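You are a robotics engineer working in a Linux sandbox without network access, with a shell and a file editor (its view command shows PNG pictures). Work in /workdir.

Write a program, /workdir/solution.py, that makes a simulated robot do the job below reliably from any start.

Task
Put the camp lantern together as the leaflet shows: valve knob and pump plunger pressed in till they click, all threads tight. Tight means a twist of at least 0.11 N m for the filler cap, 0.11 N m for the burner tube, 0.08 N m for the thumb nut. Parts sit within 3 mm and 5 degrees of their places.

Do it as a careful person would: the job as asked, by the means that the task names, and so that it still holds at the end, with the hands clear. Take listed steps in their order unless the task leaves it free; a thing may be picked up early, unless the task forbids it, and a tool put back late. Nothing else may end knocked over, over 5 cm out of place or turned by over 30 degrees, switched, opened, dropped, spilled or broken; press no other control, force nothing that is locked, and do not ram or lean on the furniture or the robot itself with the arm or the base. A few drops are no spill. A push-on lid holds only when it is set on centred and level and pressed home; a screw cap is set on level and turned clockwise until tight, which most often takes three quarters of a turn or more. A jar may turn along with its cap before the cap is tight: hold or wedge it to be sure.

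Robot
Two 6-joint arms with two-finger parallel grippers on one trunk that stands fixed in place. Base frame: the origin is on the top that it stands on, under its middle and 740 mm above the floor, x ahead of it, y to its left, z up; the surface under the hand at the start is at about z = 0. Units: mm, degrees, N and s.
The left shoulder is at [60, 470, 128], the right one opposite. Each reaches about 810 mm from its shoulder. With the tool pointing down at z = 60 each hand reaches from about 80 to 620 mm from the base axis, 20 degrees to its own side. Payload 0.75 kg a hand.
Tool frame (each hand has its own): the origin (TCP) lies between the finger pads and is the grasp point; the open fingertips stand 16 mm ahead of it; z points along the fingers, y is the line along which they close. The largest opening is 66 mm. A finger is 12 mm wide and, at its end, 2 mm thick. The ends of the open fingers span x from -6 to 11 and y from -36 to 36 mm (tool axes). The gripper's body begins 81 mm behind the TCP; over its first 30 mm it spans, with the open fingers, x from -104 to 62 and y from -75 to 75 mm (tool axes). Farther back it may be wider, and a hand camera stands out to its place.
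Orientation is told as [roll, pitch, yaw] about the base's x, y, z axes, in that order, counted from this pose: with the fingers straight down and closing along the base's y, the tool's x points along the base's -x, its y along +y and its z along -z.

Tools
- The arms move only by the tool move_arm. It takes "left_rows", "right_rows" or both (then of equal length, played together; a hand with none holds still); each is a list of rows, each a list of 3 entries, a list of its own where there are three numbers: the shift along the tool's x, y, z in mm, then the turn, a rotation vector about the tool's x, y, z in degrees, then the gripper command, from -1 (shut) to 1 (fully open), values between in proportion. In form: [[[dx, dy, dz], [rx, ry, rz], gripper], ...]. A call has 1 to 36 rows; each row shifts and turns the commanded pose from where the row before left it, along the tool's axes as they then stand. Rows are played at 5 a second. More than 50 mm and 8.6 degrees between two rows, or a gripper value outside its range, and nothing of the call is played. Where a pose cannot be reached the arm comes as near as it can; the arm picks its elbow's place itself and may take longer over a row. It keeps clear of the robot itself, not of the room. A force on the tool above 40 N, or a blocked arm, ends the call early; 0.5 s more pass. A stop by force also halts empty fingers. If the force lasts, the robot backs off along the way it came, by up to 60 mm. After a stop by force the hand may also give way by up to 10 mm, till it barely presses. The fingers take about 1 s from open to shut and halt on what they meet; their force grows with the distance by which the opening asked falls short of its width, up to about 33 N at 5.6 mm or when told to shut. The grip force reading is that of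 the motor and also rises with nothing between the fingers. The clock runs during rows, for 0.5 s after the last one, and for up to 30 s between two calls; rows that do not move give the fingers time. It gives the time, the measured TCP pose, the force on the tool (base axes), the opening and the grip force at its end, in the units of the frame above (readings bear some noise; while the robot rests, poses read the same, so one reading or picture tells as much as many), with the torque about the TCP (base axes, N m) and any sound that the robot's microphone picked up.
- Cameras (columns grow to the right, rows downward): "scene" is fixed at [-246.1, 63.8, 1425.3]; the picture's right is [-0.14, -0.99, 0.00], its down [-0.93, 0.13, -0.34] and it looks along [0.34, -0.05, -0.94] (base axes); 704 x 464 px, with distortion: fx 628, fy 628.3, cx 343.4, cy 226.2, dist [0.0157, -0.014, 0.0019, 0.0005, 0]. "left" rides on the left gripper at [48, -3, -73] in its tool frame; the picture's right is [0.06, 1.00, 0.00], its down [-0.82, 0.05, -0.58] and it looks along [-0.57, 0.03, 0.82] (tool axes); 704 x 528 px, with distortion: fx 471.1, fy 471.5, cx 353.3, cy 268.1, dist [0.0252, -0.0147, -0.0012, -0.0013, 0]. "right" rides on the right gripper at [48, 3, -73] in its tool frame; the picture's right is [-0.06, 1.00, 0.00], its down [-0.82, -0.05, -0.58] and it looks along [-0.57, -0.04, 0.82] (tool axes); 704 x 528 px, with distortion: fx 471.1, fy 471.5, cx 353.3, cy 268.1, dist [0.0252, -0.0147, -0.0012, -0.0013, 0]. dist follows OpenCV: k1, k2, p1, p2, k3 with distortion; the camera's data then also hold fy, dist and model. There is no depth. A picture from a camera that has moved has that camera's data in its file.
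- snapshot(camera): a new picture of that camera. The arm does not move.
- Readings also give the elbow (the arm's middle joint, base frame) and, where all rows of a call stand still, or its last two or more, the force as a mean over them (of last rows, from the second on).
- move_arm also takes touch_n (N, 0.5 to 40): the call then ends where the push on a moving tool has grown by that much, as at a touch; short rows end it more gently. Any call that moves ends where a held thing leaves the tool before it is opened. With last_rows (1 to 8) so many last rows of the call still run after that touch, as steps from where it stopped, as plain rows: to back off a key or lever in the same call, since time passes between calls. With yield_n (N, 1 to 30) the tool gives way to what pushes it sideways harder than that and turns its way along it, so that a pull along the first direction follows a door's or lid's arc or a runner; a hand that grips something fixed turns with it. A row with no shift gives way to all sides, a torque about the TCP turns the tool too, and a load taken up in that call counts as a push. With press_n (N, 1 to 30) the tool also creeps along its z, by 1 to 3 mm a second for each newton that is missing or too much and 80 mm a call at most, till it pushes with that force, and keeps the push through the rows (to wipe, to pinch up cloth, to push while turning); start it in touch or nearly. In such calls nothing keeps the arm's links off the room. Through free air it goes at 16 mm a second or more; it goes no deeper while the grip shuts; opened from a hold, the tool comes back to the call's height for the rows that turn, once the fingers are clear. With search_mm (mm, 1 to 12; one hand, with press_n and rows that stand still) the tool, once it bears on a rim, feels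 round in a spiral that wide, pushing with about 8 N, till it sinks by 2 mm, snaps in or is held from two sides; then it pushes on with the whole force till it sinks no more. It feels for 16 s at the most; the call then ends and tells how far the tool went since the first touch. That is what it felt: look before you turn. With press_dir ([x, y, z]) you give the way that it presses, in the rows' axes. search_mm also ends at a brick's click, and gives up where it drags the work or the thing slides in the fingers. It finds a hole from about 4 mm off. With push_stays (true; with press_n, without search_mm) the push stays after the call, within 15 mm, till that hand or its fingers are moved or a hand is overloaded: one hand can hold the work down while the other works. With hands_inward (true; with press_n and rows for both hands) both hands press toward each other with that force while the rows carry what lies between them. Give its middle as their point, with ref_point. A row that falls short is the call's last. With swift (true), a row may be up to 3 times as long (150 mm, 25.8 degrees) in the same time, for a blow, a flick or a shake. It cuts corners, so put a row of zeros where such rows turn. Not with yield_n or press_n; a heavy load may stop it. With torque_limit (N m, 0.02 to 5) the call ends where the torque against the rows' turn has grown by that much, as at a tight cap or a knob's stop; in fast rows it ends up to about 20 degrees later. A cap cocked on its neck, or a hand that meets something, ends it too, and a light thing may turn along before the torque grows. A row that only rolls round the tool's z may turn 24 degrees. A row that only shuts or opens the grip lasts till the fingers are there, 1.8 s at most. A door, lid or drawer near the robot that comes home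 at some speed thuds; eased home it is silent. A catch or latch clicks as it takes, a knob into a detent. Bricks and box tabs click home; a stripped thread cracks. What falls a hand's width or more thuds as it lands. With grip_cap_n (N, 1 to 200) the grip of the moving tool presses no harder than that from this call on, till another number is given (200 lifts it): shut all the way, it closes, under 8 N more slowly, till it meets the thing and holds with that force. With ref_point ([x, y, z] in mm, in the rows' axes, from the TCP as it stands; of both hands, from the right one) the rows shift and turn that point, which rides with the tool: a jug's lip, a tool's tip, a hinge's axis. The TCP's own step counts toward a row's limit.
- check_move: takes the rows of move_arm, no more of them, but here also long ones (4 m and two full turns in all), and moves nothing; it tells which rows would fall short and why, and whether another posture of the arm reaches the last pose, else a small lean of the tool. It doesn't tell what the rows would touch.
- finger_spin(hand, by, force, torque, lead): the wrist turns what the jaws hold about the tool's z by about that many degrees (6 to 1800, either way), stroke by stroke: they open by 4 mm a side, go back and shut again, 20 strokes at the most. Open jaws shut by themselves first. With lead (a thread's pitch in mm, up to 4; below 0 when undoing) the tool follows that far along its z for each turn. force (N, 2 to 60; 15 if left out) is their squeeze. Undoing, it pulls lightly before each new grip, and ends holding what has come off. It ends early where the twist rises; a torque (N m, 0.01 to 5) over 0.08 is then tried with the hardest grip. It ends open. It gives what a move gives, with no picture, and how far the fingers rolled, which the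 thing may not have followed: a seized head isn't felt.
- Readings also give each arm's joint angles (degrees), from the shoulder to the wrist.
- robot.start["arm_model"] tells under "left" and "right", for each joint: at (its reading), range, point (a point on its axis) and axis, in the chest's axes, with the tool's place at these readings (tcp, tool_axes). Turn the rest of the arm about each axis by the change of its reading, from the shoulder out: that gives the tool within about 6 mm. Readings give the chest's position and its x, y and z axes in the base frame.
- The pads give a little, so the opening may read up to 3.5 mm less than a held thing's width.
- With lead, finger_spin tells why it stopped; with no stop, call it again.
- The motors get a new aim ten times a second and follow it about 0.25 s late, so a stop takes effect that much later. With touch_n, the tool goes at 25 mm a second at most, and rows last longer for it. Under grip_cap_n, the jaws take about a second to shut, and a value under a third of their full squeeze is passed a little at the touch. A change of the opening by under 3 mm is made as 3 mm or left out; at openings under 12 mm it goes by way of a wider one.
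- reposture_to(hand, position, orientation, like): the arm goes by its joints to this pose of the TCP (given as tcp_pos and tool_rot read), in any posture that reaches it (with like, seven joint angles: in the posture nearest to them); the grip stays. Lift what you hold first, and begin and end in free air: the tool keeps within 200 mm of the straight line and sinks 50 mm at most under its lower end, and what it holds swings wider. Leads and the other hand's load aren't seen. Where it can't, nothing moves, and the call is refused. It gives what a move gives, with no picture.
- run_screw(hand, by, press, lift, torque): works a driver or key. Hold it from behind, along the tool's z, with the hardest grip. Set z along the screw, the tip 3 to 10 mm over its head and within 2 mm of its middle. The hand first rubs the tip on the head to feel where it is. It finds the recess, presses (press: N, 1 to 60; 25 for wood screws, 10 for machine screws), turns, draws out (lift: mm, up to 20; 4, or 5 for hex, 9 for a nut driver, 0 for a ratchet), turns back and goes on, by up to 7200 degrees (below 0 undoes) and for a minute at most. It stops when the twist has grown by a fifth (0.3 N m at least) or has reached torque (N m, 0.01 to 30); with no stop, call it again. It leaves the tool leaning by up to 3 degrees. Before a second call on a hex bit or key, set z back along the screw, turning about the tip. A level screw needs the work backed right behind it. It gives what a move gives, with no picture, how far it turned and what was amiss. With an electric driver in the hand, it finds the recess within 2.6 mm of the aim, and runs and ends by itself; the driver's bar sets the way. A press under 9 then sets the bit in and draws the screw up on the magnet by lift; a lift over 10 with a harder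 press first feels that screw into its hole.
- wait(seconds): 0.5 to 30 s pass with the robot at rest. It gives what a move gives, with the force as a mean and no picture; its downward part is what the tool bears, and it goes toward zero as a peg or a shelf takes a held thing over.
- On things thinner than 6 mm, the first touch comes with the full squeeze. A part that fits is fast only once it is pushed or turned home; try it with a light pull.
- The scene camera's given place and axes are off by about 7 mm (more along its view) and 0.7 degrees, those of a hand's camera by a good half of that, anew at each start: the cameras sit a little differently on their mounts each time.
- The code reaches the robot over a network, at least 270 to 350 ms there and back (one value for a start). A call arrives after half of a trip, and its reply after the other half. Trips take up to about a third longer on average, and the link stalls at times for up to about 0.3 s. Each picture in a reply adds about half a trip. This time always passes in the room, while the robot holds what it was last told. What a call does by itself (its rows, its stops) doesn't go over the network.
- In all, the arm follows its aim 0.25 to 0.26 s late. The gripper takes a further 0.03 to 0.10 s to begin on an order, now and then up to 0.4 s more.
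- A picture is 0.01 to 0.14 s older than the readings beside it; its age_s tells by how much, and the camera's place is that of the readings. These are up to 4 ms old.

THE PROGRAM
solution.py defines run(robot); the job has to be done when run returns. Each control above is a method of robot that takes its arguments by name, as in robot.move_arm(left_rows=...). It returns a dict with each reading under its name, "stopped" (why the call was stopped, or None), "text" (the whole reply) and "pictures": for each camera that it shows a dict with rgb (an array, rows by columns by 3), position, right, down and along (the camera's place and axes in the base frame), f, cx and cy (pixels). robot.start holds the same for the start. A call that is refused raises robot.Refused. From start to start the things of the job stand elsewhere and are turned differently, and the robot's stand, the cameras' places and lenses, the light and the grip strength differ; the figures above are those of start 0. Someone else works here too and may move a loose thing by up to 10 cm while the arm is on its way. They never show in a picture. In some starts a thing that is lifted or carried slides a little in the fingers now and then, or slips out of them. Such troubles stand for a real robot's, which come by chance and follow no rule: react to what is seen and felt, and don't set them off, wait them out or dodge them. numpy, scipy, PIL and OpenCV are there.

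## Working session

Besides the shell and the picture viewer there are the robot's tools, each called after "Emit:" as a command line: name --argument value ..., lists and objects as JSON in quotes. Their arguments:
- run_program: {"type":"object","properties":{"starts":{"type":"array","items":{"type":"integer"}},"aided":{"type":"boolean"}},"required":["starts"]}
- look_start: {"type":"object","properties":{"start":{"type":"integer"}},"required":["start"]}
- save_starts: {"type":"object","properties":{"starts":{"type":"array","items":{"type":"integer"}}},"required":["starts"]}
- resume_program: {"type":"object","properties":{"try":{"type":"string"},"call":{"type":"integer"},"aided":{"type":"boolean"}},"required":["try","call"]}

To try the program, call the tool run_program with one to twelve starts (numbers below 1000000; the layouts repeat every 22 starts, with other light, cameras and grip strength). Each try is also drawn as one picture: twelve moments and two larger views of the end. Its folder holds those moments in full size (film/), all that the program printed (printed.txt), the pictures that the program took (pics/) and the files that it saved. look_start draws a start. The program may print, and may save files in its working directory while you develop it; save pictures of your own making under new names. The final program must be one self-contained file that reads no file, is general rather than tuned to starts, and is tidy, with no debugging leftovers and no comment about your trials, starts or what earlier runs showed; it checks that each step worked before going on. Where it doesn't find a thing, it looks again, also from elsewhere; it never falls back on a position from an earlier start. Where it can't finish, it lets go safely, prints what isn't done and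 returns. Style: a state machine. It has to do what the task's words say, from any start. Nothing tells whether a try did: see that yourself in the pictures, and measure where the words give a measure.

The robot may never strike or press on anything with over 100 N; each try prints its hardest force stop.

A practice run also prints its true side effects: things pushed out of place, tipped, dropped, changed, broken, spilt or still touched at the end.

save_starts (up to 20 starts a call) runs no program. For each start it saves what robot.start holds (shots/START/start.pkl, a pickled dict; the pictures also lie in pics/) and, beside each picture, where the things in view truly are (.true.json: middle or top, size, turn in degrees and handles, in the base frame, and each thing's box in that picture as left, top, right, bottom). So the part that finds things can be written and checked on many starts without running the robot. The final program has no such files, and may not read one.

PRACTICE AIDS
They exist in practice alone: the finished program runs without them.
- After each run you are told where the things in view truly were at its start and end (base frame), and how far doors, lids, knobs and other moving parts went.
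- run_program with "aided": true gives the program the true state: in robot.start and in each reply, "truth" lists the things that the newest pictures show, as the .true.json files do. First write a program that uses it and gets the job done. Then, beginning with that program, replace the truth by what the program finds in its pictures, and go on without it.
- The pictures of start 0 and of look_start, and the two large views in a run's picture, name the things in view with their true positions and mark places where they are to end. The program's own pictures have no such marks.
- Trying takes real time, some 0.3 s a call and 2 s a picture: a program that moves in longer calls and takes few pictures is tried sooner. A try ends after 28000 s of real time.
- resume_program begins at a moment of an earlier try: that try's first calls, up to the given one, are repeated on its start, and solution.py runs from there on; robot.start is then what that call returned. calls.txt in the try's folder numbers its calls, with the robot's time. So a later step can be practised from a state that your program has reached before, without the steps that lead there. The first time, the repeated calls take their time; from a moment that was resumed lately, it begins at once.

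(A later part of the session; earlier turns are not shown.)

```bash
cd /workdir; cat src/90_job.py
```

```text
# ----------------------------------------------------------------------- the job

class Job:
    """The state machine. Each state is a method that returns the next state."""

    MOST_TROUBLES, MOST_PLANS = 10, 26      # for one part
    MOST_TURN = 4400                        # degrees, for one thread
    # Where a part is aimed in one attempt after another, in case the cameras are a little off.
    AIMS = [(0, 0, 0), (0, 0, 0), (1.7, 0, 0), (-1.7, 0, 0), (0, 1.7, 0), (0, -1.7, 0)]
    SURE = 0.08                             # N m by which a single reading has to pass a thread's twist

    def __init__(self, robot):
        chains = [Chain(robot.start, side) for side in ("right", "left")]
        self.world = World(chains)
        self.arms = right, left = [Arm(robot, self.world, chain) for chain in chains]
        right.other, left.other = left, right
        self.planner, self.fitter = (Planner(self.world, self.arms, spare) for spare in (1, 0))
        self.eyes = Eyes(self.world, self.arms)
        self.tank = self.world["tank"]
        self.todo = [TANK, *LEAFLET[:3], TANK, *LEAFLET[3:]]    # the tank can be slid till the collar hides its post
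        self.begin_part()

    def begin_part(self):
        self.leg = self.stance = None
        self.watchers = []
        self.troubles = self.plans = self.turned = 0
        self.fast = False       # the part has clicked, or its thread is tight
        self.pulled = False     # it has had its last turn by its foot

    @property
    def part(self):
        return self.leg.part if self.leg else self.todo[0]

    @property
    def body(self):
        return self.world[self.part.name]

    @property
    def arm(self):
        return self.leg.arm

    def run(self, state):
        while state:
            try:
                state = state()
            except Exception as trouble:
                print(f"{self.todo[0].name if self.todo else 'at the end'}: {trouble}")
                self.troubles += 1
                state = self.recover if self.troubles <= self.MOST_TROUBLES else self.give_up

    # States: getting a part.

    def survey(self):
        self.eyes.survey()
        return self.plan

    def plan(self):
        """Find what is missing and choose the next carry."""
        if not self.todo:
            return self.inspect
        if not self.tank.known:
            return self.survey
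        self.plans += 1
        if self.plans > self.MOST_PLANS:
            return self.give_up
        self.planner.chance = self.fitter.chance = np.clip(self.troubles - 1, 0, 3)
        part, needed = self.todo[0], [self.tank, self.world[self.todo[0].name]]
        for body in self.world.bodies.values():
            if body in self.eyes.lost or (body in needed and not body.known):
                if not self.eyes.find(body, everywhere=body in needed) and body in needed:
                    self.eyes.lost.add(body)
                    raise Trouble(f"the {body.name} is not to be seen")
        if self.leg and self.arm.held:
            return self.unload if self.troubles % 2 == 0 else self.deliver
        if part is TANK:
            self.leg = self.planner.station(self.todo) if self.plans < 5 else None
            return self.approach if self.leg else self.advance
        self.leg = next(filter(None, (planner.next_leg(part) or planner.clearing(part, self.todo[1:])
                                      for planner in (self.planner, self.fitter))), None)
        if self.leg is None:
            self.eyes.lost.add(self.body)
            raise Trouble("no hand can take it where it lies")
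        log("leg", self.part.name, self.arm.side, self.leg.cost, step_of(self.leg.hold.frame), "rest" if self.leg.rest is None else self.leg.rest[:3, 3], bool(self.leg.onward))
        return self.approach

    def approach(self):
        """Hover over the part and make sure of where it is."""
        arm, body = self.arm, self.body
        before = self.world.middle(body)
        arm.other.travel(arm.other.park, rest=0)
        arm.asked, self.watchers = arm.OPEN, [arm]
        arm.travel(arm.joints_for(self.stance_at(arm, self.world.where(body), self.leg.hold).backed))
        if not self.eyes.confirm(arm, body) or self.eyes.lost or norm(self.world.middle(body) - before) > 12:
            return self.plan
        return self.push_home if self.part.clicks and self.entered() else self.pick

    def pick(self):
        arm, body = self.arm, self.body
        entered, mounted = self.entered(), body.parent is self.tank
        self.grasp(arm, self.leg.hold)
        if body is self.tank:
            return self.slide_tank
        if entered and self.part.twist:
            return self.tighten
        arm.lift(max(10, self.planner.clear_height(self.part) - self.height()) if mounted else 30)
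        return self.deliver

    def slide_tank(self):
        """The tank is too heavy to carry, so it is drawn over the table by its post."""
        arm = self.arm
        arm.haul(self.leg.rest @ inverse(self.tank.local))
        self.release(None, standing(self.world.where(self.tank)), (3, 3, 0.05, 0.02, 0.02, 5))
        self.eyes.confirm(arm, self.tank)
        return self.plan

    def deliver(self):
        self.arm.other.travel(self.arm.other.park, rest=0)
        self.check_hold(self.arm)
        if self.leg.onward:
            return self.hand_over
        return self.carry if self.leg.rest is None else self.set_down

    def hand_over(self):
        giver, taker, body, onward = self.arm, self.arm.other, self.body, self.leg.onward
        meeting = self.fitter.meeting(body, replace(self.leg, hold=self.present_hold()), onward)
        if meeting is None:
            return self.unload
        giver.travel(giver.joints_for(meeting.tool))
        self.check_hold(giver)
        taker.asked = taker.OPEN
        taker.travel(taker.joints_for(self.stance_at(taker, self.world.where(body), onward.hold).backed))
        if not self.eyes.confirm(taker, body):
            raise Trouble("the other hand does not see it")
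        self.grasp(taker, onward.hold)
        opening, self.leg = self.leg.hold.opening, onward
        giver.set_fingers(min(opening + 8, giver.OPEN))
        giver.slide(giver.tool @ pose(-Z * 60))
        giver.set_fingers(giver.OPEN)
        return self.deliver

    def unload(self):
        """Choose a rest for a part that is of no use as it is held."""
        self.leg = self.fitter.setting_aside(
            self.part, [Leg(self.part, self.arm, self.present_hold(), 0)]) or self.leg
        if self.leg.rest is None:
            raise Trouble("there is no place to put it down")
        return self.set_down

    def set_down(self):
        arm, body, rest = self.arm, self.body, self.leg.rest
        room, hold = Room(self.world, without=[body], extra=arm.other.skin()), self.present_hold()
        self.stance = (self.planner.leaving(arm, body, rest, hold, room)
                       or self.fitter.leaving(arm, body, rest, hold, room))
        if self.stance is None:
            raise Trouble("the hand has no room to put it down")
        frame = self.stance.tool @ body.local
        arm.travel(arm.joints_for(self.stance.raised))
        self.check_hold(arm)
        tool = frame @ inverse(body.local)
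        arm.slide(pose(Z * 9) @ tool, 0.3)
        arm.settle(pose(Z * 6) @ tool, within=2)
        arm.sink(pose(-Z * 5) @ tool)
        log("set down", step_of(inverse(frame) @ self.world.where(body)))
        self.release(None, pose(rest[:3, 3], frame[:3, :3]), (2, 2, 0.05, 0.02, 0.02, 2))
        self.eyes.confirm(arm, body)
        return self.plan

    # States: fitting a part.

    def carry(self):
        """Bring the part over its place, and the free hand to where it can watch."""
        arm, part = self.arm, self.part
        self.stance = self.fitter.seating(arm, part, self.present_hold())
        if self.stance is None:
            return self.unload
        arm.travel(arm.joints_for(self.stance.raised))
        swept = np.vstack([arm.skin(tool @ turn(Z * roll), arm.OPEN)
                           for tool in (self.stance.tool, self.stance.raised, self.stance.backed)
                           for roll in (range(0, 360, 30) if part.twist else (0,))])
        merit = self.eyes.witness_merit(arm, self.tool_for(self.spin(), part.gate + 4) @ self.body.local)
        posted = self.eyes.post(arm.other, self.planner.seat(part, part.gate - 20)[:3, 3], swept, merit)
        self.watchers = [arm, arm.other] if posted else [arm]
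        return self.insert

    def insert(self):
        """Line the part up with its place and lower it past the rim; where it bears, lift it and try again."""
        arm, part, aim = self.arm, self.part, self.spin()
        end = self.planner.release_height(part, self.present_hold())
        mouth = max(part.gate, end)
        arm.heard = []
        self.watch(shifted=1.5, slid=1)
        if self.height() > mouth + 14:
            self.align(aim, self.height() - 4, 1.6)
            arm.slide(self.tool_for(aim, mouth + 8))
        for shift in self.AIMS:
            aim = pose(carry(turn(Z * (arm.heading_to(arm.tool[:3, 3]) + 45 * self.troubles)), shift)) @ self.spin()
            self.align(aim, mouth, 0.7)
            if end > part.gate:
                self.sink_to(aim, end)
                return self.leave
            self.sink_to(aim, part.gate - 5)
            log("lowered", self.offset())
            self.watch(shifted=0.7, slid=1, pushed=True)
            log("entered", self.offset(), truth(self.part.name), truth("tank"))
            if self.entered():
                break
            arm.ease()
            arm.lift(mouth + 6 - self.height())
            self.watch(shifted=0.7, slid=1.5)
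            if self.offset()[3] > 10:
                return self.unload
        else:
            self.eyes.lost.add(self.tank)
            raise Trouble("it does not go on")
        if self.height() > end + 12 and not part.twist:
            arm.slide(self.tool_for(aim, end + 5), 0.2)
        self.sink_to(aim, end - 3)
        log("inserted", self.offset(), truth(part.name), truth("tank"))
        return self.tighten if part.twist else self.leave

    def leave(self):
        self.release(self.tank, self.world.where(self.body), (1.5, 1.5, 1.5, 2, 2, 2))
        return self.push_home if self.part.clicks else self.check

    def push_home(self):
        """Press on the part's top with the shut fingertips till it clicks."""
        arm, body = self.arm, self.body
        if not self.eyes.at_lantern(self.watchers, body, (0.3, 0.3, 1, 0.5, 0.5, 0), 2) or not self.entered():
            return self.check
        top = carry(self.world.where(body), Z * body.shape.height)
        tool = pose(top + Z * 20, (swing(arm.tool[:3, 2], -Z) @ arm.tool)[:3, :3])
        if not arm.clicked:
            arm.slide(pose(Z * 6) @ tool)
            arm.set_fingers(0, 10)
            arm.settle(tool, within=1.2)
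            for force in (10, 20, 30):
                arm.press(force, 2.4)
                log(force, arm.tool[:3, 3] - top, arm.heard)
                if arm.clicked:
                    break
            arm.press(1, 2)
            arm.ease()
            arm.withdraw(Z * (tool[2, 3] + 20 - arm.tool[2, 3]))
            arm.set_fingers(arm.OPEN)
        self.fast = arm.clicked
        return self.check

    def tighten(self):
        """Turn the part by one stroke of the wrist."""
        arm = self.arm
        if self.turned > self.MOST_TURN:
            self.turned = 1
            raise Trouble("its thread does not get tight")
        if arm.roll > 100:
            self.regrip()
        before = arm.roll
        reply = arm.press(3, 0.2 + (150 - before) / 75, 150 - before, torque_limit=0.1)
        self.turned += max(arm.roll - before, 30)
        log("stroke", self.turned, bool(reply["stopped"]), arm.twist, np.median(arm.drag), arm.heard)
        return self.snug if reply["stopped"] or arm.net_twist > 0.05 else self.tighten

    def snug(self):
        """Go on in small steps and measure the twist; the fingers slip before the thread suffers."""
        arm, wanted, twists, self.fast = self.arm, self.part.twist, [], False
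        while not self.fast and len(twists) < 14 and (len(twists) < 3 or max(twists[-3:]) > 0.06):
            if arm.roll > 150:
                self.regrip()
            arm.press(3, 0.2, 10)
            twists.append(arm.net_twist)
            self.turned += 10
            self.fast = len(twists) > 2 and (sorted(twists)[-2] > wanted + self.SURE
                                             or sum(twists[-10:]) / 10 > max(wanted, 0.11))
        log("snug", twists, self.fast, arm.heard)
        return self.leave if self.fast else self.tighten

    def pull_tight(self):
        """The fingers slip early on a thin shaft, so they take its foot from the side and swing it further."""
        arm, body, self.pulled = self.arm, self.body, True
        self.leg = replace(self.leg, hold=holds([self.part.foot], (-45,))[0])
        arm.travel(arm.joints_for(self.stance_at(arm, self.world.where(body), self.leg.hold).backed))
        self.grasp(arm, self.leg.hold)
        tool, foot = pose(-Z * 2) @ arm.tool, self.world.where(body)[:3, 3]
        swung = (arm.chain.joints_for(turned_about(tool, foot, turn(Z * -angle))) for angle in range(0, 29, 4))
        arm.follow(list(itertools.takewhile(lambda joints: joints is not None, swung)), 0.25, rest=1)
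        return self.leave

    def check(self):
        """See that the part sits in its place, and has clicked or is tight."""
        world, body, part = self.world, self.body, self.part
        left_at = world.where(body)
        world.put(body, self.planner.seat(part), (0.3, 0.3, 0, 0.3, 0.3, 0), self.tank)
        play = 1.5 if part.name in ("lantern globe", "globe guard") else 0.2
        if not self.eyes.at_lantern(self.watchers, body, (play, play, 2, 1, 1, 0), 3):
            world.put(body, left_at, np.zeros(6), self.tank)
            if not self.eyes.at_lantern(self.watchers, body, (2, 2, 3, 3, 3, 0), 3):
                world.put(body, left_at, np.zeros(6))
                self.eyes.lost.add(body)
                raise Trouble("it is not on the lantern")
        log("checked", self.offset(), truth(body.name), truth("tank"))
        if not self.seated(part):
            raise Trouble("it does not sit in its place")
        if (part.clicks or part.twist) and not self.fast:
            raise Trouble("it has not clicked" if part.clicks else "it is not tight")
        return self.pull_tight if part.foot and not self.pulled else self.advance

    def advance(self):
        self.todo.pop(0)
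        self.begin_part()
        return self.plan

    # States: trouble, and the end.

    def recover(self):
        """Bring the hands clear, and see what they still hold."""
        for arm in self.arms:
            arm.ease()
        for arm in sorted(self.arms, key=lambda arm: arm.held is not None):
            if arm.held is self.tank:
                self.world.put(self.tank, standing(self.world.where(self.tank)), (3, 3, 0.05, 0.02, 0.02, 5))
            elif arm.held and self.turned and self.entered():
                self.world.put(self.body, self.world.where(self.body), (2, 2, 2, 2, 2, 0), self.tank)
            elif arm.held:
                arm.rest(5)
                if arm.opening < max(1, self.leg.hold.width - 5) or not self.eyes.in_hand(arm, pushed=True):
                    self.eyes.write_off(arm.held)
            if arm.held:
                if norm(self.offset()[:2]) < 30 and self.height() < self.planner.clear_height(self.part):
                    arm.withdraw(Z * (self.planner.clear_height(self.part) - self.height()))
            elif arm.asked < arm.OPEN:
                arm.set_fingers(min(max(arm.opening + 10, arm.asked), arm.OPEN))
                arm.withdraw(-55 * arm.tool[:3, 2])
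                arm.set_fingers(arm.OPEN)
        return self.plan

    def give_up(self):
        """Put down what is held, bring the hands clear and say what is left."""
        self.fitter.chance = 3
        steps = [self.recover, lambda: self.leg and self.arm.held and self.unload()()] * 3
        for step in steps + [functools.partial(arm.travel, arm.park) for arm in self.arms]:
            try:
                step()
            except Exception as trouble:
                print(f"while letting go: {trouble}")
        if self.todo:
            print("Not done:", ", ".join(part.name for part in self.todo if part is not TANK))

    def inspect(self):
        """Look the finished lantern over from both sides."""
        for arm in self.arms:
            arm.travel(arm.park, rest=0)
        views = [arm.look() for arm in self.arms
                 if self.eyes.post(arm, self.world.middle(self.tank) + Z * 70, arm.other.skin())]
        self.eyes.track(views, {self.tank: (2, 2, 0, 0, 0, 2)}, self.planner.lantern())
        amiss = [part.name for part in LEAFLET for score, seen in [self.world.score(views, self.world[part.name])]
                 if seen > 0.6 and score < 0.15]
        log("end", truth("burner tube"), truth("tank"))
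        log("inspect", [(part.name[-5:], self.world.score(views, self.world[part.name])) for part in LEAFLET])
        print("Not in its place any more: " + ", ".join(amiss) if amiss else "The lantern is put together.")
        return self.finish

    def finish(self):
        for arm in self.arms:
            arm.travel(arm.park)

    # Holding and letting go.

    def stance_at(self, arm, frame, hold, near=None):
        body = self.body
        room = Room(self.world, self.planner.lantern() if body.parent is self.tank else (), [body], arm.other.skin())
        rise = 0 if body.parent is arm.other.chain else 30
        for planner in (self.planner, self.fitter):
            stance = planner.stance(arm, body, frame, hold, room, rise, near=near)
            if stance:
                return stance
        raise Trouble("the hand has no room there")

    def grasp(self, arm, hold):
        body = self.body
        self.stance = self.stance_at(arm, self.world.where(body), hold, arm.tool)
        own = inverse(self.world.where(body)) @ self.stance.tool
        arm.asked = hold.opening
        arm.slide(self.stance.tool @ pose(-Z * 26), 0.8, rest=2)
        if not self.eyes.confirm(arm, body, 0.4):
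            raise Trouble("it is gone from under the hand")
        self.close_on(arm, self.world.where(body) @ own, hold)

    def close_on(self, arm, tool, hold):
        """Go down on the part from just over it, and shut the fingers."""
        body = self.body
        arm.settle(tool @ pose(Z * max(-22, (inverse(tool) @ arm.tool)[2, 3])), within=1.2)
        arm.slide(tool @ pose(-Z * 2), 0.3)
        arm.settle(tool, within=0.8)
        arm.set_fingers(0, self.part.squeeze)
        log("gripped", arm.opening, step_of(inverse(tool) @ arm.tool))
        if not max(0.8, hold.width - 4.5) < arm.opening < hold.width + 3:
            if not body.held:
                self.eyes.lost.add(body)
            raise Trouble("the fingers did not close on it")
        self.world.put(body, self.world.where(body), (1, 1, 1, 2, 2, 2), arm.chain)

    def check_hold(self, arm):
        if not self.eyes.in_hand(arm):
            raise Trouble("it is not in the fingers as it should be")

    def present_hold(self):
        return Hold(inverse(self.body.local), self.leg.hold.width)

    def regrip(self):
        """Let go of a threaded part, roll the wrist back above it and take hold anew."""
        arm, body, hold = self.arm, self.body, self.leg.hold
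        arm.ease()
        self.world.put(body, self.planner.seat(self.part, self.part.seat[2] + 2), (0.3, 0.3, 0, 0.3, 0.3, 0), self.tank)
        room, tool = Room(self.world, self.planner.lantern(), [body]), arm.tool
        roll = max((-150, -165, -135, -120, -105), key=lambda roll: min(
            3, room.clearance(arm.chain, tool @ turn(Z * (roll - arm.roll)), hold.opening)))
        arm.set_fingers(hold.width + 8)
        arm.withdraw(Z * 25)
        arm.asked = hold.opening
        arm.roll_to(roll)
        if not self.eyes.at_lantern(self.watchers, body, (0, 0, 2, 0.5, 0.5, 0), 2):
            self.eyes.write_off(body)
            raise Trouble("it has not taken on its thread")
        log("regrip", self.offset(), truth(body.name), truth("tank"))
        level = (swing(arm.tool[:3, 2], -Z) @ arm.tool)[:3, :3]
        self.close_on(arm, pose(self.world.where(body)[:3, 3] + Z * hold.frame[2, 3], level), hold)

    def release(self, parent, frame, doubt):
        arm = self.arm
        arm.ease()
        self.world.put(self.body, frame, doubt, parent)
        arm.set_fingers(self.leg.hold.width + 8 if self.fast else self.leg.hold.opening)
        arm.withdraw(-(norm(self.stance.backed[:3, 3] - self.stance.tool[:3, 3]) + 8) * arm.tool[:3, 2])
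        arm.set_fingers(arm.OPEN)

    # Lining a part up with its seat.

    def offset(self, part=None):
        """A part's shift from its seat, and its tilt."""
        part = part or self.part
        frame = self.world.where(self.world[part.name])
        return np.r_[frame[:3, 3] - self.planner.seat(part)[:3, 3], tilt_of(frame)]

    def height(self):
        return self.part.seat[2] + self.offset()[2]

    def entered(self):
        offset = self.offset()
        return (self.part is not TANK and norm(offset[:2]) < 4 and offset[3] < 9
                and self.part.seat[2] - 5 < self.height() < self.part.gate - 2.5)

    def seated(self, part):
        offset = self.offset(part)
        return norm(offset[:2]) < 3 and abs(offset[2]) < 2.8 and offset[3] < 5

    def spin(self):
        """The upright pose, about its axis, in which the held part is to be seated."""
        return pose(rot=(self.stance.tool @ self.body.local)[:3, :3])

    def tool_for(self, aim, height):
        return pose(self.planner.seat(self.part, height)[:3, 3]) @ aim @ inverse(self.body.local)

    def watch(self, shifted, slid, pushed=False):
        """Look at the held part, which may have shifted in the fingers, and at the lantern."""
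        doubt = shifted * np.array((1, 1, 1, 2, 2, 2))
        if not self.eyes.at_lantern(self.watchers, self.body, doubt, slid, pushed):
            raise Trouble("it is not in the fingers as it should be")

    def align(self, aim, height, within):
        """Hold the part just over where it would be at some height."""
        for _ in range(3):
            tool = self.arm.over(self.tool_for(aim, height), 4)
            self.arm.settle(tool, self.body.local[:3, 3], 0.8 * within)
            self.watch(shifted=0.3, slid=0.3)
            tool = self.arm.over(self.tool_for(aim, height), 4)
            miss = (self.world.where(self.body) - tool @ self.body.local)[:2, 3]
            log("aligned", miss, self.offset(), truth(self.part.name))
            if norm(miss) < 1.3 * within:
                return

    def sink_to(self, aim, height):
        self.arm.sink(self.tool_for(aim, height), self.body.local[:3, 3])


def run(robot):
    job = Job(robot)
    job.run(job.survey)
```

```bash
cd /workdir; cat src/84_find.py src/85_eyes.py
```

```text
# ---------------------------------------------------------------------- searching

class Finder:
    """Searches the table for a thing by its outline and colours in several views."""

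    TABLE = np.array([(x, y) for x in range(150, 571, 60) for y in range(-540, 421, 60)])
    FOUND, PLAIN = 0.36, 0.52       # the least score of a thing taken as found, and one that ends the search
    ORIGIN = np.zeros(3)

    def __init__(self, world):
        self.world = world

    def postures(self, body):
        """The ways a thing may rest at the origin, in groups, the likeliest first."""
        shape = body.shape
        if shape.flat:
            return [[turn(Z * yaw) for yaw in (0, -6, 6)], [turn(Z * yaw) for yaw in range(12, 170, 6)]]
        if body.name in ("tank", "plunger stand"):
            return [[pose()]]
        step = 10 if shape.height > 3 * shape.radius else 20
        lying = [lying_pose(shape, self.ORIGIN, heading) for heading in range(0, 360, step)]
        groups = [[pose()], lying, [grounded(shape, turn(X * 180))]]
        if shape.either_way:
            return [groups[0], lying[:len(lying) // 2]]
        return [groups[1], groups[0], groups[2]] if body.name == "pump plunger" else groups

    def tinted(self, view, shape, points):
        """Whether a view has all of a shape's telling colours about some points."""
        pixels = view.project(carry(inverse(self.world.camera(view)), points))
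        (left, top), (right, bottom) = np.clip([pixels.min(0), pixels.max(0)], 0, view.size - 1).astype(int)
        return all((view.colours[letter].reshape(view.free.shape)[top:bottom + 1, left:right + 1] > 100).sum() > 20
                   for letter in set(shape.colours) - {"-"})

    def before_leaflet(self, spots):
        """The leaflet stands behind the green board, and its drawings are not to be taken for parts."""
        board = self.world["green board"]
        return (spots[:, 1] < -130) | (spots[:, 0] < (self.world.middle(board)[0] + 183 if board.known else 530))

    def likelihood(self, body, spots, home):
        """Things stay near where they were, and what lies beyond the blue board is no part."""
        board, near = self.world["blue board"], 1.0
        if home is not None:
            near = 1 - 0.3 * ramp(norm(spots[..., :2] - home[:2], axis=-1), 200, 400)
        if not board.known or body.shape.flat or body.name == "tank":
            return near
        x, y, _ = self.world.middle(board)
        return near * np.where((spots[..., 1] < y - 165) | ((spots[..., 1] < -130) & (spots[..., 0] > x + 170)), 0.75, 1)

    def home(self, body):
        """Where a thing last was, or else the board on which it should be laid out."""
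        board = self.world["blue board" if body.shape.radius > 40 else "green board"]
        if body.known:
            return self.world.middle(body)
        return self.world.middle(board) if board.known and body.shape.radius < 70 else None

    def candidates(self, body, views, postures, tiles, home):
        """The best guess on each tile of the table, as (merit, pose)."""
        world, shape = self.world, body.shape
        room = Room(world, without=[body])
        step, blur = (6, 4.0) if shape.radius > 70 else (3, 1.8)
        shifts, found, size = grid(30, step), [], 0.7 * min(shape.radius, shape.height)
        side = round(np.sqrt(len(shifts)))
        others = [(inverse(world.where(other)), other.shape.distance if other.name == "tank" else
                   other.shape.outer_distance) for other in world.known()
                  if other is not body and not (other.held or shape.flat or other.shape.flat)]
        box = np.array(list(itertools.product((-40, 40), (-40, 40), (0, min(shape.height, 2 * shape.radius)))))
        cameras = {view: inverse(world.camera(view)) for view in views}
        for tile in tiles:
            spots = np.c_[tile + shifts, room.floor(tile + shifts) * (not shape.flat)]
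            anchor = spots[len(spots) // 2]
            shares = {view: view.shows(view.project(carry(back, anchor + postures[0][:3, 3] + thinned(shape.hull, 40))))
                      .mean() / norm(carry(back, anchor)) for view, back in cameras.items()}
            best = [view for view in sorted(views, key=shares.get, reverse=True)[:3] if shares[view] > 0]
            if not any(shape.flat or self.tinted(view, shape, np.vstack([box + anchor, spots[::20]])) for view in best):
                continue
            vacant = np.all([distance(carry(back, spots + size * Z)) > size / 2 for back, distance in others], axis=0) & self.before_leaflet(spots)
            guesses = []
            for posture in postures:
                total = seen = 0
                for view in best:
                    sketch = Sketch(view, shape, cameras[view] @ pose(anchor) @ posture)
                    moves = ((spots - anchor) @ cameras[view][:3, :3].T).astype(np.float32)[:, None]
                    score, share = sketch.judge(lambda points: view.project(
                        carry(sketch.seen_at, points).astype(np.float32) + moves), 70, blur)
                    score = score.astype(np.float32).reshape(side, side)
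                    total = total + (0.5 * score + 0.5 * cv2.dilate(score, None)).ravel() * share
                    seen = seen + share
                merit = vacant * self.likelihood(body, spots, home) * total / (seen + 0.3)
                guesses.append((merit.max(), pose(spots[merit.argmax()]) @ posture))
            found.append(max(guesses, key=lambda guess: guess[0]))
        return found

    def shortlist(self, guesses, shape):
        """The poses of the few best guesses that lie apart."""
        kept, least = [], max([0.1] + [0.6 * merit for merit, _ in guesses])
        for merit, frame in sorted(guesses, key=lambda guess: -guess[0]):
            if merit > least and all(norm((frame - other)[:2, 3]) > shape.radius / 2 for other in kept):
                kept.append(frame)
        return kept[:3]

    def variants(self, body, frame):
        """Poses to start a fit from, with their doubts: a thing may be perched on a board's edge."""
        shape, spot = body.shape, frame[:2, 3]
        if shape.flat or body.name == "tank":
            return [(frame, (5, 5, 0.05, 0.02, 0.02, 4))]
        if 50 < tilt_of(frame) < 130:
            return [(frame, (3, 3, 0.5, 1, 1, 6)), (frame, (3, 3, 3, 5, 5, 6))]
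        for back, board in Room(self.world, without=[body]).boards:
            near = carry(back, np.c_[spot + [(0, 0), (1, 0), (0, 1)], np.zeros(3)])
            outside, *beside = board.rim_distance(near)
            if -5 < outside < shape.radius + 3:
                tilt = np.arctan2(board.height, shape.radius + max(outside, 0))
                lean = turn(np.cross(Z, unit(np.r_[np.subtract(beside, outside), 0])) * tilt / RAD)
                posture = pose(-np.r_[spot, 0]) @ frame
                posture[2, 3] = shape.height * (tilt_of(frame) > 90)
                return [(pose((*spot, height)) @ rotation @ posture, (3, 3, 1.5, 4, 4, 0)) for height, rotation in
                        ((0, pose()), (board.height, pose()), (shape.radius * np.sin(tilt), lean))]
        return [(frame, (3, 3, 0.3, 0.5, 0.5, 0))]

    def best_yaw(self, body, views):
        """Turn the tank till its neck, stem and pump hole agree with the views."""
        world, frame = self.world, self.world.where(body)
        views = [view for view in views if world.score([view], body)[1] > 0.5]
        marks = [(FITTINGS, pose())] + [(other.shape, other.local) for other in world.riding_on(body)
                                        if norm(other.local[:2, 3]) > 20]
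        scores = [sum(np.multiply(*Sketch(view, shape, inverse(world.camera(view)) @ frame @ turn(Z * yaw) @ local,
                                          spacing=3).judge(blur=1.8))[0] for view in views for shape, local in marks)
                  for yaw in range(0, 360, 4)]
        world.put(body, frame @ turn(Z * 4 * np.argmax(scores)), (3, 3, 0.05, 0.02, 0.02, 3))

    def try_pose(self, body, views, frame, doubt):
        """Fit a thing from a starting pose; gives its score."""
        world = self.world
        world.put(body, frame, doubt)
        views = [view for view in views if world.score([view], body)[1] > 0.25]
        if body.name == "tank":
            for view in views:
                world.fit([view], [body], (10, 6, 4))
            self.best_yaw(body, views)
        if views:
            world.fit(views, [body])
        score, seen = world.score(views, body)
        return score * min(1, seen / 0.5)

    def find(self, body, views, everywhere=True, alone=False):
        """Search the whole table, or round a thing's last place; says whether it was found."""
        world, best = self.world, (self.FOUND, None)
        before = world.save(), [view.slip for view in views]

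        def rewind(state, slips):
            world.restore(state)
            for view, slip in zip(views, slips):
                view.slip = slip

        home = self.home(body)
        tiles = self.TABLE if everywhere else self.TABLE[abs(self.TABLE - home[:2]).max(1) < 150]
        for postures in self.postures(body):
            guesses = [guess for some in ([[view] for view in views] if alone else [views])
                       for guess in self.candidates(body, some, postures, tiles, home)]
            for frame, doubt in (variant for guess in self.shortlist(guesses, body.shape)
                                 for variant in self.variants(body, guess)):
                order = sorted(views, key=lambda view: off_centre(inverse(world.camera(view)) @ frame))
                score = self.try_pose(body, order[:6], frame, doubt) * self.likelihood(body, frame[:3, 3], home)
                log("   try", body.name, max(g[0] for g in guesses), score, world.middle(body), tilt_of(world.where(body)))
                if score > best[0] + (0.025 if best[1] else 0):
                    best = score, (world.save(), [view.slip for view in views])
                rewind(*before)
            if best[0] > self.PLAIN:
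                break
        if best[1]:
            rewind(*best[1])
        return best[1] is not None


def off_centre(seen_at):
    """How poorly a camera is placed to see something."""
    return norm(seen_at[:3, 3]) / 8 + angle_between(seen_at[:3, 3], Z)


# ----------------------------------------------------------------------- looking

class Eyes:
    """Keeps the world model true to the pictures."""

    # Where each camera looks to see the whole work area: x, y, heading, slant from the vertical.
    TOURS = {"right": [(300, -110, 10, 15), (340, -30, 55, 35), (330, -60, 85, 35), (240, -220, 75, 25),
                       (330, -250, 80, 25), (360, -380, 40, 25), (410, -360, 0, 28), (250, -350, 0, 5)],
             "left": [(300, 290, -30, 10), (230, 190, 0, 5), (430, 230, 0, 28), (420, 150, -35, 30),
                      (340, 130, -80, 28), (220, 190, -80, 25), (230, 40, -75, 32), (320, -40, -80, 40),
                      (320, -20, -40, 35)]}
    PLAINEST_FIRST = ["green board", "blue board", "lantern hood", "burner pan", "globe guard", "burner tube",
                      "plunger stand", "valve knob", "filler cap", "steel collar", "thumb nut", "mesh mantle",
                      "pump plunger", "lantern globe"]
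    SEEN, CLEARLY = 0.3, 0.55       # scores of a thing that is where it is thought to be
    FAINT = {"lantern globe": 0.55, "globe guard": 0.7, "tank": 0.8}

    def __init__(self, world, arms):
        self.world, self.arms, self.finder = world, arms, Finder(world)
        self.tank = world["tank"]
        self.lost, self.missed, self.doubted = set(), set(), collections.Counter()
        self.variety = {arm: itertools.cycle([(0, 0), (12, 5), (-12, 0), (0, 10), (20, 0)]) for arm in arms}

    # Getting pictures.

    def viewpoint(self, arm, room, target, heading, slant, distances=(320, 390)):
        """Joint angles at which the camera looks at a target, slanting toward a heading, or None."""
        camera = arm.chain.given_mount
        tool = hand_pose((0, 0, 0), heading, 35 - slant)
        sight = tool[:3, :3] @ camera[:3, :3] @ unit(np.array([0, -0.15, 1]))
        for distance in distances:
            goal = pose(target - distance * sight - carry(tool, camera[:3, 3])) @ tool
            joints = arm.chain.joints_for(goal)
            if joints is not None and norm(goal[:3, 3]) > 225 and room.clearance(arm.chain, goal, arm.OPEN, arm.held) > 22:
                return joints
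        return None

    def tour(self, arm, stops):
        """Pictures from those of some stops that the hand can get to."""
        arm.other.travel(arm.other.park, rest=0)
        room, views = Room(self.world), []
        swerve, dip = next(self.variety[arm])
        for x, y, heading, slant in stops:
            joints = self.viewpoint(arm, room, np.array([x, y, 20.0]), heading + swerve, slant + dip)
            if joints is not None:
                arm.travel(joints, rest=2)
                views.append(arm.look())
        return views

    def post(self, arm, target, keep_from, merit=lambda eye: 1):
        """Bring a hand to where it best sees a spot from the side, clear of some points; says if it could."""
        def worth(option):
            slant, swerve = option
            sight = (turn(Z * (arm.heading_to(target) + swerve)) @ turn(Y * -slant))[:3, 2]
            return merit(target + 330 * sight) * (1 - abs(slant - 58) / 120 - abs(swerve) / 400)

        room = Room(self.world, extra=keep_from)
        for slant, swerve in sorted(itertools.product((58, 48, 68, 38), range(-60, 61, 15)), key=worth, reverse=True):
            joints = self.viewpoint(arm, room, target, arm.heading_to(target) + swerve, slant, (300, 345, 400))
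            if joints is not None and strain(joints) < 5:
                log("post", slant, swerve, worth((slant, swerve)), joints)
                arm.travel(joints, rest=2)
                return True
        return False

    def witness_merit(self, holder, frame):
        """Rates places for a second camera by how well it would see the foot of a held part at a pose.

        It should look across the line of the holder's own camera.
        """
        world, shape = self.world, holder.held.shape
        tool = frame @ inverse(holder.held.local)
        foot = thinned(np.flatnonzero((shape.skin[:, 2] < 15) & (abs(shape.normals[:, 2]) < 0.5)), 60)
        points, normals = carry(frame, shape.skin[foot]), shape.normals[foot] @ frame[:3, :3].T
        screens = [(body.shape, inverse(world.where(body))) for body in [self.tank] + world.riding_on(self.tank)
                   if not body.shape.clear] + [(Hand(holder.opening), inverse(tool))]

        def merit(eye):
            front = points[normals @ (eye - frame[:3, 3]) > 0]
            hidden = np.any([screen.hides(carry(back, eye), carry(back, front)) for screen, back in screens], axis=0)
            across = abs(unit((eye - frame[:3, 3]) * [1, 1, 0]) @ tool[:3, 1])
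            return (1.1 - hidden.mean()) * (0.5 + across)
        return merit

    # Finding things.

    def survey(self):
        """Look over the whole table, find the things and calibrate both arms by them."""
        self.identify(*(self.tour(arm, self.TOURS[arm.side]) for arm in self.arms))

    def identify(self, right, left):
        world = self.world
        for views in (right, left):
            world.find_fingers(views)
        if not self.finder.find(self.tank, right, alone=True):
            raise Trouble("the tank is not to be seen")
        for view in sorted(left, key=lambda view: -world.score([view], self.tank)[1])[:3]:
            world.fit([view], [self.tank], (10, 6, 4))
        for name in self.PLAINEST_FIRST:
            self.finder.find(world[name], right + left)
        world.forget()
        world.fit(right + left, [None] + world.known(), (3, 2), search=False)
        if world["burner tube"].known and tilt_of(world.where(world["burner tube"])) < 20:
            world.pegs = carry(world.where(world["burner tube"]), TUBE_PEG.corners())
        log({body.name[-6:]: "%.2f" % world.score(right + left, body)[0] for body in world.known()})

    def find(self, body, everywhere=True):
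        """Look for a thing round where it last was, then all over the table; says if it was found."""
        self.lost.discard(body)
        if body.known:
            spot = self.world.middle(body)
            for arm in sorted(self.arms, key=lambda arm: norm((spot - arm.chain.shoulder)[:2]) + 150 * bool(arm.held)):
                stops = [(*spot[:2], arm.heading_to(spot) + swerve, slant)
                         for swerve, slant in ((-45, 32), (0, 25), (45, 32))]
                if self.search(body, self.tour(arm, stops), everywhere=False):
                    return True
        if everywhere:
            views = [view for arm in self.arms for view in self.tour(arm, self.TOURS[arm.side])]
            if self.search(body, views):
                return True
        self.missed.add(body)
        return False

    def search(self, body, views, everywhere=True):
        for view in views:
            self.world.fit([view], self.landmarks([view], [body]), (4, 2.5, 2))
        found = bool(views) and self.finder.find(body, views, everywhere)
        log("search", body.name, len(views), found, truth(body.name))
        keep(self.world, views[:3])
        return found

    # Following things.

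    def landmarks(self, views, but):
        return [body for body in self.world.known() if body not in but and not body.held
                and self.world.score(views, body)[0] > self.SEEN]

    def track(self, views, doubts, *groups):
        """Fit groups of things to views after loosening some by their doubts, more so if need be.

        Says for each group whether it is there or out of sight. A fit that the views do not
        bear out is taken back.
        """
        world, bodies = self.world, [body for group in groups for body in group]
        bodies += self.landmarks(views, bodies)
        before, tries = world.save(), []
        for scale in (1, 4):
            for body, doubt in doubts.items():
                world.loosen(body, scale * np.array(doubt))
            world.fit(views, bodies)
            scores = [score if seen > 0.15 else 1 for score, seen in (world.joint_score(views, group) for group in groups)]
            log("track", groups[0][0].name, scale, scores, [world.joint_score(views, group)[1] for group in groups])
            tries.append((sum(scores) - 0.01 * scale, scores, world.save()))
            keep(world, views * (scale == 1))
            self.rewind(before, views)
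            if min(scores) > self.CLEARLY:
                break
        _, scores, state = max(tries, key=lambda each: each[0])
        there = [self.convincing(group, score) for group, score in zip(groups, scores)]
        if all(there):
            world.restore(state)
        return there

    def convincing(self, group, score):
        """Whether a score will do. Less is asked of glass and wire, and of what has often been doubted."""
        first = group[0]
        wanted = max(self.SEEN, 0.44 - 0.04 * self.doubted[first]) if len(group) == 1 else self.SEEN
        if score > wanted * self.FAINT.get(first.name, 1):
            return True
        self.doubted[first] += 1
        return False

    def play(self, body):
        """How far a thing may have strayed from its estimate unseen."""
        if body is self.tank:
            return np.array((2, 2, 0, 0, 0, 1.5))
        return np.array((1.5, 1.5, 1.5, 3, 3, 3) if body.held else (1.5, 1.5, 0.3, 1, 1, 2))

    def find_pivot(self, views, body):
        """A part that bears on a rim swivels about the line between the fingers; try such swivels."""
        world, before, tries = self.world, self.world.save(), []
        lever = norm(carry(body.local, body.shape.hull)[:, ::2] - (0, 8), axis=1).max()
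        for k in range(-5, 6):
            body.local = turned_about(body.local, Z * 8, turn(Y * k * np.clip(4 / lever / RAD, 2.5, 8)))
            local = body.local
            world.loosen(body, (1, 1, 1, 2, 2, 2))
            world.fit(views, [body], (6, 3), search=False)
            tries.append((world.score(views, body)[0] - 0.004 * abs(k) - 0.02 * (k != 0), k, local))
            self.rewind(before, views)
        log("pivot", np.array([100 * each[0] for each in tries]).round().astype(int).tolist(), max(tries)[1])
        body.local = max(tries)[2]

    def rewind(self, state, views):
        self.world.restore(state)
        for view in views:
            view.slip = np.zeros(6)

    def write_off(self, body):
        """Take a thing for lost, somewhere near the spot under its last place."""
        self.world.put(body, pose(self.world.middle(body) * [1, 1, 0]), np.zeros(6))
        self.lost.add(body)

    def confirm(self, arm, body, doubt=1.0):
        """Whether a thing is about where it should be; takes note of others that are gone."""
        view = arm.look()
        group = [body] + self.world.riding_on(body)
        if not self.track([view], {body: doubt * self.play(body)}, group)[0]:
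            if not body.held:
                self.lost.add(body)
            return False
        for other in self.world.riding_on(None):
            score, seen = self.world.joint_score([view], [other] + self.world.riding_on(other))
            if seen > 0.6 and score < 0.15 and other not in self.missed and not other.shape.flat:
                self.lost.add(other)
        return True

    def in_hand(self, arm, pushed=False):
        """Learn how a thing sits in the fingers; says whether it is there."""
        views = [arm.look()]
        if pushed:
            self.find_pivot(views, arm.held)
        return self.track(views, {arm.held: self.play(arm.held)}, [arm.held])[0]

    def at_lantern(self, arms, body, doubt, slid, pushed=False):
        """Follow a part and the lantern, which may have slid; says whether the part is there."""
        lantern = [each for each in [self.tank] + self.world.riding_on(self.tank) if each is not body]
        views = [arm.look() for arm in arms]
        if pushed:
            self.find_pivot(views, body)
        doubts = {body: doubt, self.tank: (slid, slid, 0, 0, 0, slid)}
        part_there, lantern_there = self.track(views, doubts, [body], lantern)
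        if not lantern_there:
            self.lost.add(self.tank)
            raise Trouble("the lantern is not where it was")
        return part_there
```

```bash
cd /workdir; cat dev/lg.sh dev/sm.sh; ls runs/029_start66 | head -20; dev/sm.sh 029 | head -80
```

```text
#!/bin/bash
# usage: lg.sh run-glob [grep -v pattern] [width]
cd /workdir; d=$(ls -d runs/${1}* | tail -1); grep -Ev "${2:- track | try | aligned | gripped | stroke |== (approach|pick|leave|check|tighten|snug|deliver|carry|insert|set_down)}" $d/log.txt | sed -E 's/^ *//; s/ +/ /g' | cut -c1-${3:-150}
#!/bin/bash
# summary of troubles per start of a run: sm.sh 026
cd /workdir; for d in runs/$1_*; do echo "--- $d $(tail -1 $d/log.txt | sed -E 's/^ *//; s/ +/ /g' | cut -c1-60)"; awk '/ == /{p=$5" "$6; sub(/ [0-9]+s$/,"",p); st=$4} /TROUBLE|LEANT/{k=$0; sub(/.*(TROUBLE|LEANT) /,"",k); k=st"/"p": "substr(k,1,110); if(k==q){c++}else{if(c)printf " x%d",c+1; c=0; if(q)printf "\n"; printf "%s %s",$1,k}; q=k} END{if(c)printf " x%d",c+1; if(q)printf "\n"}' $d/log.txt; done
calls.log
calls.txt
ck0036.pkl
ck0038.pkl
ck0049.pkl
ck0050.pkl
ck0064.pkl
ck0066.pkl
ck0068.pkl
ck0100.pkl
ck0104.pkl
ck0115.pkl
ck0117.pkl
ck0120.pkl
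ck0126.pkl
ck0127.pkl
ck0144.pkl
ck0147.pkl
ck0153.pkl
ck0154.pkl
--- runs/029_start66 992 2049s route left (1 0.70) 3 True
551 pull_tight/burner tube: the fingers did not close on it
609 plan/burner tube: the burner tube is not to be seen x10
--- runs/029_start69 529 987s route left (1 0.70) 3 True
126 pick/valve knob: it is gone from under the hand
169 plan/valve knob: the valve knob is not to be seen x10
--- runs/029_start71 940 1646s route left (1 0.70) 3 True
180 insert/valve knob: it is not in the fingers as it should be
--- runs/029_start72 926 1651s route left (1 0.70) 3 True
--- runs/029_start73 877 1541s route right (1 0.70) 3 True
648 tighten/burner tube: the lantern is not where it was
692 plan/burner tube: the tank is not to be seen
715 pick/burner tube: it is gone from under the hand
732 pick/burner tube: the right arm fell short: stopped in row 2 (right hand): the force on the tool passed its limit at 40 N (the r x2
785 pick/burner tube: the right arm fell short: stopped in row 4 (right hand): the force on the tool passed its limit at 45 N (the r
792 pick/burner tube: it is gone from under the hand
835 plan/burner tube: the burner tube is not to be seen
852 pick/burner tube: the right arm fell short: stopped in row 4 (right hand): the force on the tool passed its limit at 40 N (the r
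863 pick/burner tube: the right arm fell short: stopped in row 5 (right hand): the force on the tool passed its limit at 40 N (the r x2
--- runs/029_start74 1352 2450s route left (1 0.70) 3 True
182 pick/valve knob: it is gone from under the hand
348 check/filler cap: the lantern is not where it was
902 insert/lantern globe: it does not go on
946 plan/lantern globe: the tank is not to be seen x10
--- runs/029_start77 1002 1677s route left (1 0.70) 3 True
--- runs/029_start80 935 1652s route left (1 0.70) 3 True
--- runs/029_start82 1240 2061s route left (1 0.70) 3 True
189 insert/pump plunger: it does not go on x2
--- runs/029_start84 1040 1777s route left (1 0.70) 3 True
```

```bash
cd /workdir; for s in 66 71 72 77 80 82 84; do echo "--- $s"; grep -E "snug|pull_tight|checked| end |gripped" runs/029_start$s/log.txt | awk '/pull_tight/{f=1} {a[NR]=$0} f&&!n{n=NR} END{for(i=n-2;i<=n+2;i++)print a[i]; print a[NR]}' | sed -E 's/^ *//; s/ +/ /g' | cut -c1-210; done
```

```text
--- 66
537 937s snug (0.13 0.13 0.17 0.09 0.19 0.07 0.17 0.05 0.13) True ()
543 944s checked [-0.0 0.2 -0.3 0.2] [282.0, -93.0] z[126.0, 256.0] y-120.0 t0 [282.0, -93.0] z[0.0, 140.0] y-20.0 t0
543 944s == pull_tight burner tube 1006s
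551 961s gripped 27.10 [0.0 0.7 0.4 0.1 -0.0 0.2]

551 961s gripped 27.10 [0.0 0.7 0.4 0.1 -0.0 0.2]
--- 71
567 977s snug (0.07 0.17 0.08 0.10 0.13 0.11 0.18 0.10 0.20) True ()
573 985s checked [0.1 0.3 -0.6 0.0] [302.0, -93.0] z[126.0, 256.0] y-128.0 t0 [302.0, -93.0] z[0.0, 140.0] y20.0 t0
573 985s == pull_tight burner tube 1019s
582 1005s gripped 26.90 [1.6 -1.6 -0.1 0.3 -0.0 0.3]
588 1016s checked [-0.2 0.4 0.2 0.1] [302.0, -93.0] z[126.0, 256.0] y-129.0 t0 [302.0, -93.0] z[0.0, 140.0] y20.0 t0
939 1641s end [300.0, -95.0] z[126.0, 256.0] y-138.0 t0 [300.0, -94.0] z[0.0, 140.0] y20.0 t0
--- 72
535 941s snug (0.17 0.07 0.23 0.13 0.16 0.14 0.16 0.16) True ()
541 950s checked [-0.2 -0.1 -0.5 0.2] [333.0, -104.0] z[126.0, 256.0] y-168.0 t0 [333.0, -104.0] z[0.0, 140.0] y168.0 t0
541 950s == pull_tight burner tube 983s
551 969s gripped 26.20 [0.5 -0.3 0.6 -0.1 -0.1 -0.1]
557 981s checked [-0.3 0.3 -0.2 0.4] [333.0, -104.0] z[126.0, 256.0] y180.0 t0 [333.0, -104.0] z[0.0, 140.0] y167.0 t0
925 1645s end [335.0, -107.0] z[126.0, 256.0] y177.0 t0 [335.0, -107.0] z[0.0, 140.0] y164.0 t0
--- 77
575 957s snug (0.18 0.15 0.17 0.14 0.15 0.17 0.14) True ()
581 964s checked [0.1 0.1 -0.4 0.2] [318.0, -118.0] z[126.0, 256.0] y-135.0 t0 [318.0, -118.0] z[0.0, 140.0] y-83.0 t0
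581 964s == pull_tight burner tube 1004s
591 982s gripped 26.90 [0.3 0.8 0.2 -0.3 0.0 -0.3]
597 994s checked [0.2 -0.0 -0.3 0.3] [318.0, -119.0] z[126.0, 256.0] y-136.0 t0 [318.0, -119.0] z[0.0, 140.0] y-84.0 t0
1001 1672s end [319.0, -119.0] z[126.0, 256.0] y-145.0 t0 [319.0, -119.0] z[0.0, 140.0] y-85.0 t0
--- 80
530 938s snug (0.12 0.12 0.07 0.11 0.15 0.11 0.17 0.08 0.16 0.06) True ()
536 946s checked [0.1 0.2 0.1 0.2] [322.0, -116.0] z[126.0, 256.0] y-157.0 t0 [322.0, -116.0] z[0.0, 140.0] y-170.0 t0
536 946s == pull_tight burner tube 990s
544 962s gripped 26.20 [-0.8 -0.8 0.2 0.3 -0.1 0.1]
550 973s checked [-0.0 0.1 0.0 0.1] [321.0, -116.0] z[126.0, 256.0] y-165.0 t0 [321.0, -116.0] z[0.0, 140.0] y-170.0 t0
934 1647s end [322.0, -112.0] z[126.0, 256.0] y-173.0 t0 [322.0, -112.0] z[0.0, 140.0] y-174.0 t0
--- 82
852 1358s snug (0.00 0.16 0.13 0.15 0.20 0.15 0.22) True ()
858 1366s checked [-0.2 0.1 -0.5 0.3] [300.0, -88.0] z[126.0, 256.0] y-153.0 t0 [300.0, -88.0] z[0.0, 140.0] y-24.0 t0
858 1366s == pull_tight burner tube 1399s
867 1384s gripped 26.30 [-0.4 0.3 0.1 -0.3 -0.1 -0.1]
873 1395s checked [-0.1 0.1 -0.3 0.2] [300.0, -88.0] z[126.0, 256.0] y-153.0 t0 [300.0, -88.0] z[0.0, 140.0] y-24.0 t0
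1239 2056s end [300.0, -91.0] z[126.0, 256.0] y-162.0 t0 [300.0, -91.0] z[0.0, 140.0] y-26.0 t0
--- 84
625 1052s snug (0.17 0.14 0.17 0.10 0.22 0.17 0.13) True ()
631 1059s checked [0.1 -0.3 -0.8 0.1] [320.0, -111.0] z[126.0, 256.0] y-149.0 t0 [320.0, -111.0] z[0.0, 140.0] y-6.0 t0
631 1059s == pull_tight burner tube 1086s
641 1078s gripped 26.30 [0.8 1.7 1.0 -0.3 0.1 0.3]
647 1090s checked [0.3 -0.4 -0.4 0.3] [320.0, -111.0] z[126.0, 256.0] y-150.0 t0 [320.0, -111.0] z[0.0, 140.0] y-6.0 t0
1039 1772s end [326.0, -114.0] z[126.0, 256.0] y-162.0 t0 [326.0, -114.0] z[0.0, 140.0] y-12.0 t0
```

```bash
cd /workdir; cat src/10_head.py | sed -n 1,90p
```

```text
"""Assemble the camp lantern in the order of its leaflet.

The parts are found by fitting the outlines of their known shapes to the hand
cameras' pictures. The same fit calibrates both arms, whose readings are off by
millimetres and degrees. The right hand builds the lantern; the left hand
passes it what lies out of its reach. Units: mm, degrees, N, s.
"""
import collections
import contextlib
import functools
import itertools
import re
from dataclasses import dataclass, replace

import cv2
import numpy as np
from scipy.spatial import cKDTree
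from scipy.spatial.transform import Rotation

RAD = np.pi / 180
X, Y, Z = np.eye(3)
norm = np.linalg.norm


# ---------------------------------------------------------------- rigid motions

def pose(pos=(0, 0, 0), rot=None):
    out = np.eye(4)
    out[:3, 3] = pos
    if rot is not None:
        out[:3, :3] = rot
    return out


def turn(vector):
    """The pose that turns by a rotation vector given in degrees."""
    return pose(rot=cv2.Rodrigues(np.asarray(vector, float) * RAD)[0])


def inverse(frame):
    return pose(-frame[:3, :3].T @ frame[:3, 3], frame[:3, :3].T)


def carry(frame, points):
    return np.asarray(points, float) @ frame[:3, :3].T + frame[:3, 3]


def motion(step):
    """The pose made of a shift and a rotation vector."""
    return pose(step[:3]) @ turn(step[3:])


def step_of(frame):
    return np.r_[frame[:3, 3], Rotation.from_matrix(frame[:3, :3]).as_rotvec(degrees=True)]


def adjoint(frame):
    """Maps a small motion told in a frame to the same motion told in its parent."""
    rot, (x, y, z) = frame[:3, :3], frame[:3, 3]
    out = np.zeros((6, 6))
    out[:3, :3] = out[3:, 3:] = rot
    out[:3, 3:] = np.array([[0, -z, y], [z, 0, -x], [-y, x, 0]]) @ rot * RAD
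    return out


def unit(vectors):
    return vectors / np.maximum(norm(vectors, axis=-1, keepdims=True), 1e-9)


def angle_between(a, b):
    return np.arccos(np.clip(unit(a) @ unit(b), -1, 1)) / RAD


def swing(a, b):
    """The least turn that takes direction a to direction b."""
    axis = np.cross(a, b)
    if norm(axis) < 1e-9:
        axis = np.cross(a, X if abs(a[0]) < 0.9 else Y)
    return turn(unit(axis) * angle_between(a, b))


def turned_about(frame, point, rotation):
    return pose(point) @ rotation @ pose(-np.asarray(point)) @ frame


def hand_pose(pos, yaw=0.0, pitch=0.0, roll=0.0):
    """A tool pose in the robot's own terms; all angles zero is straight down."""
    return pose(pos) @ turn(Z * yaw) @ turn(Y * pitch) @ turn(X * roll) @ turn(Y * 180)
```

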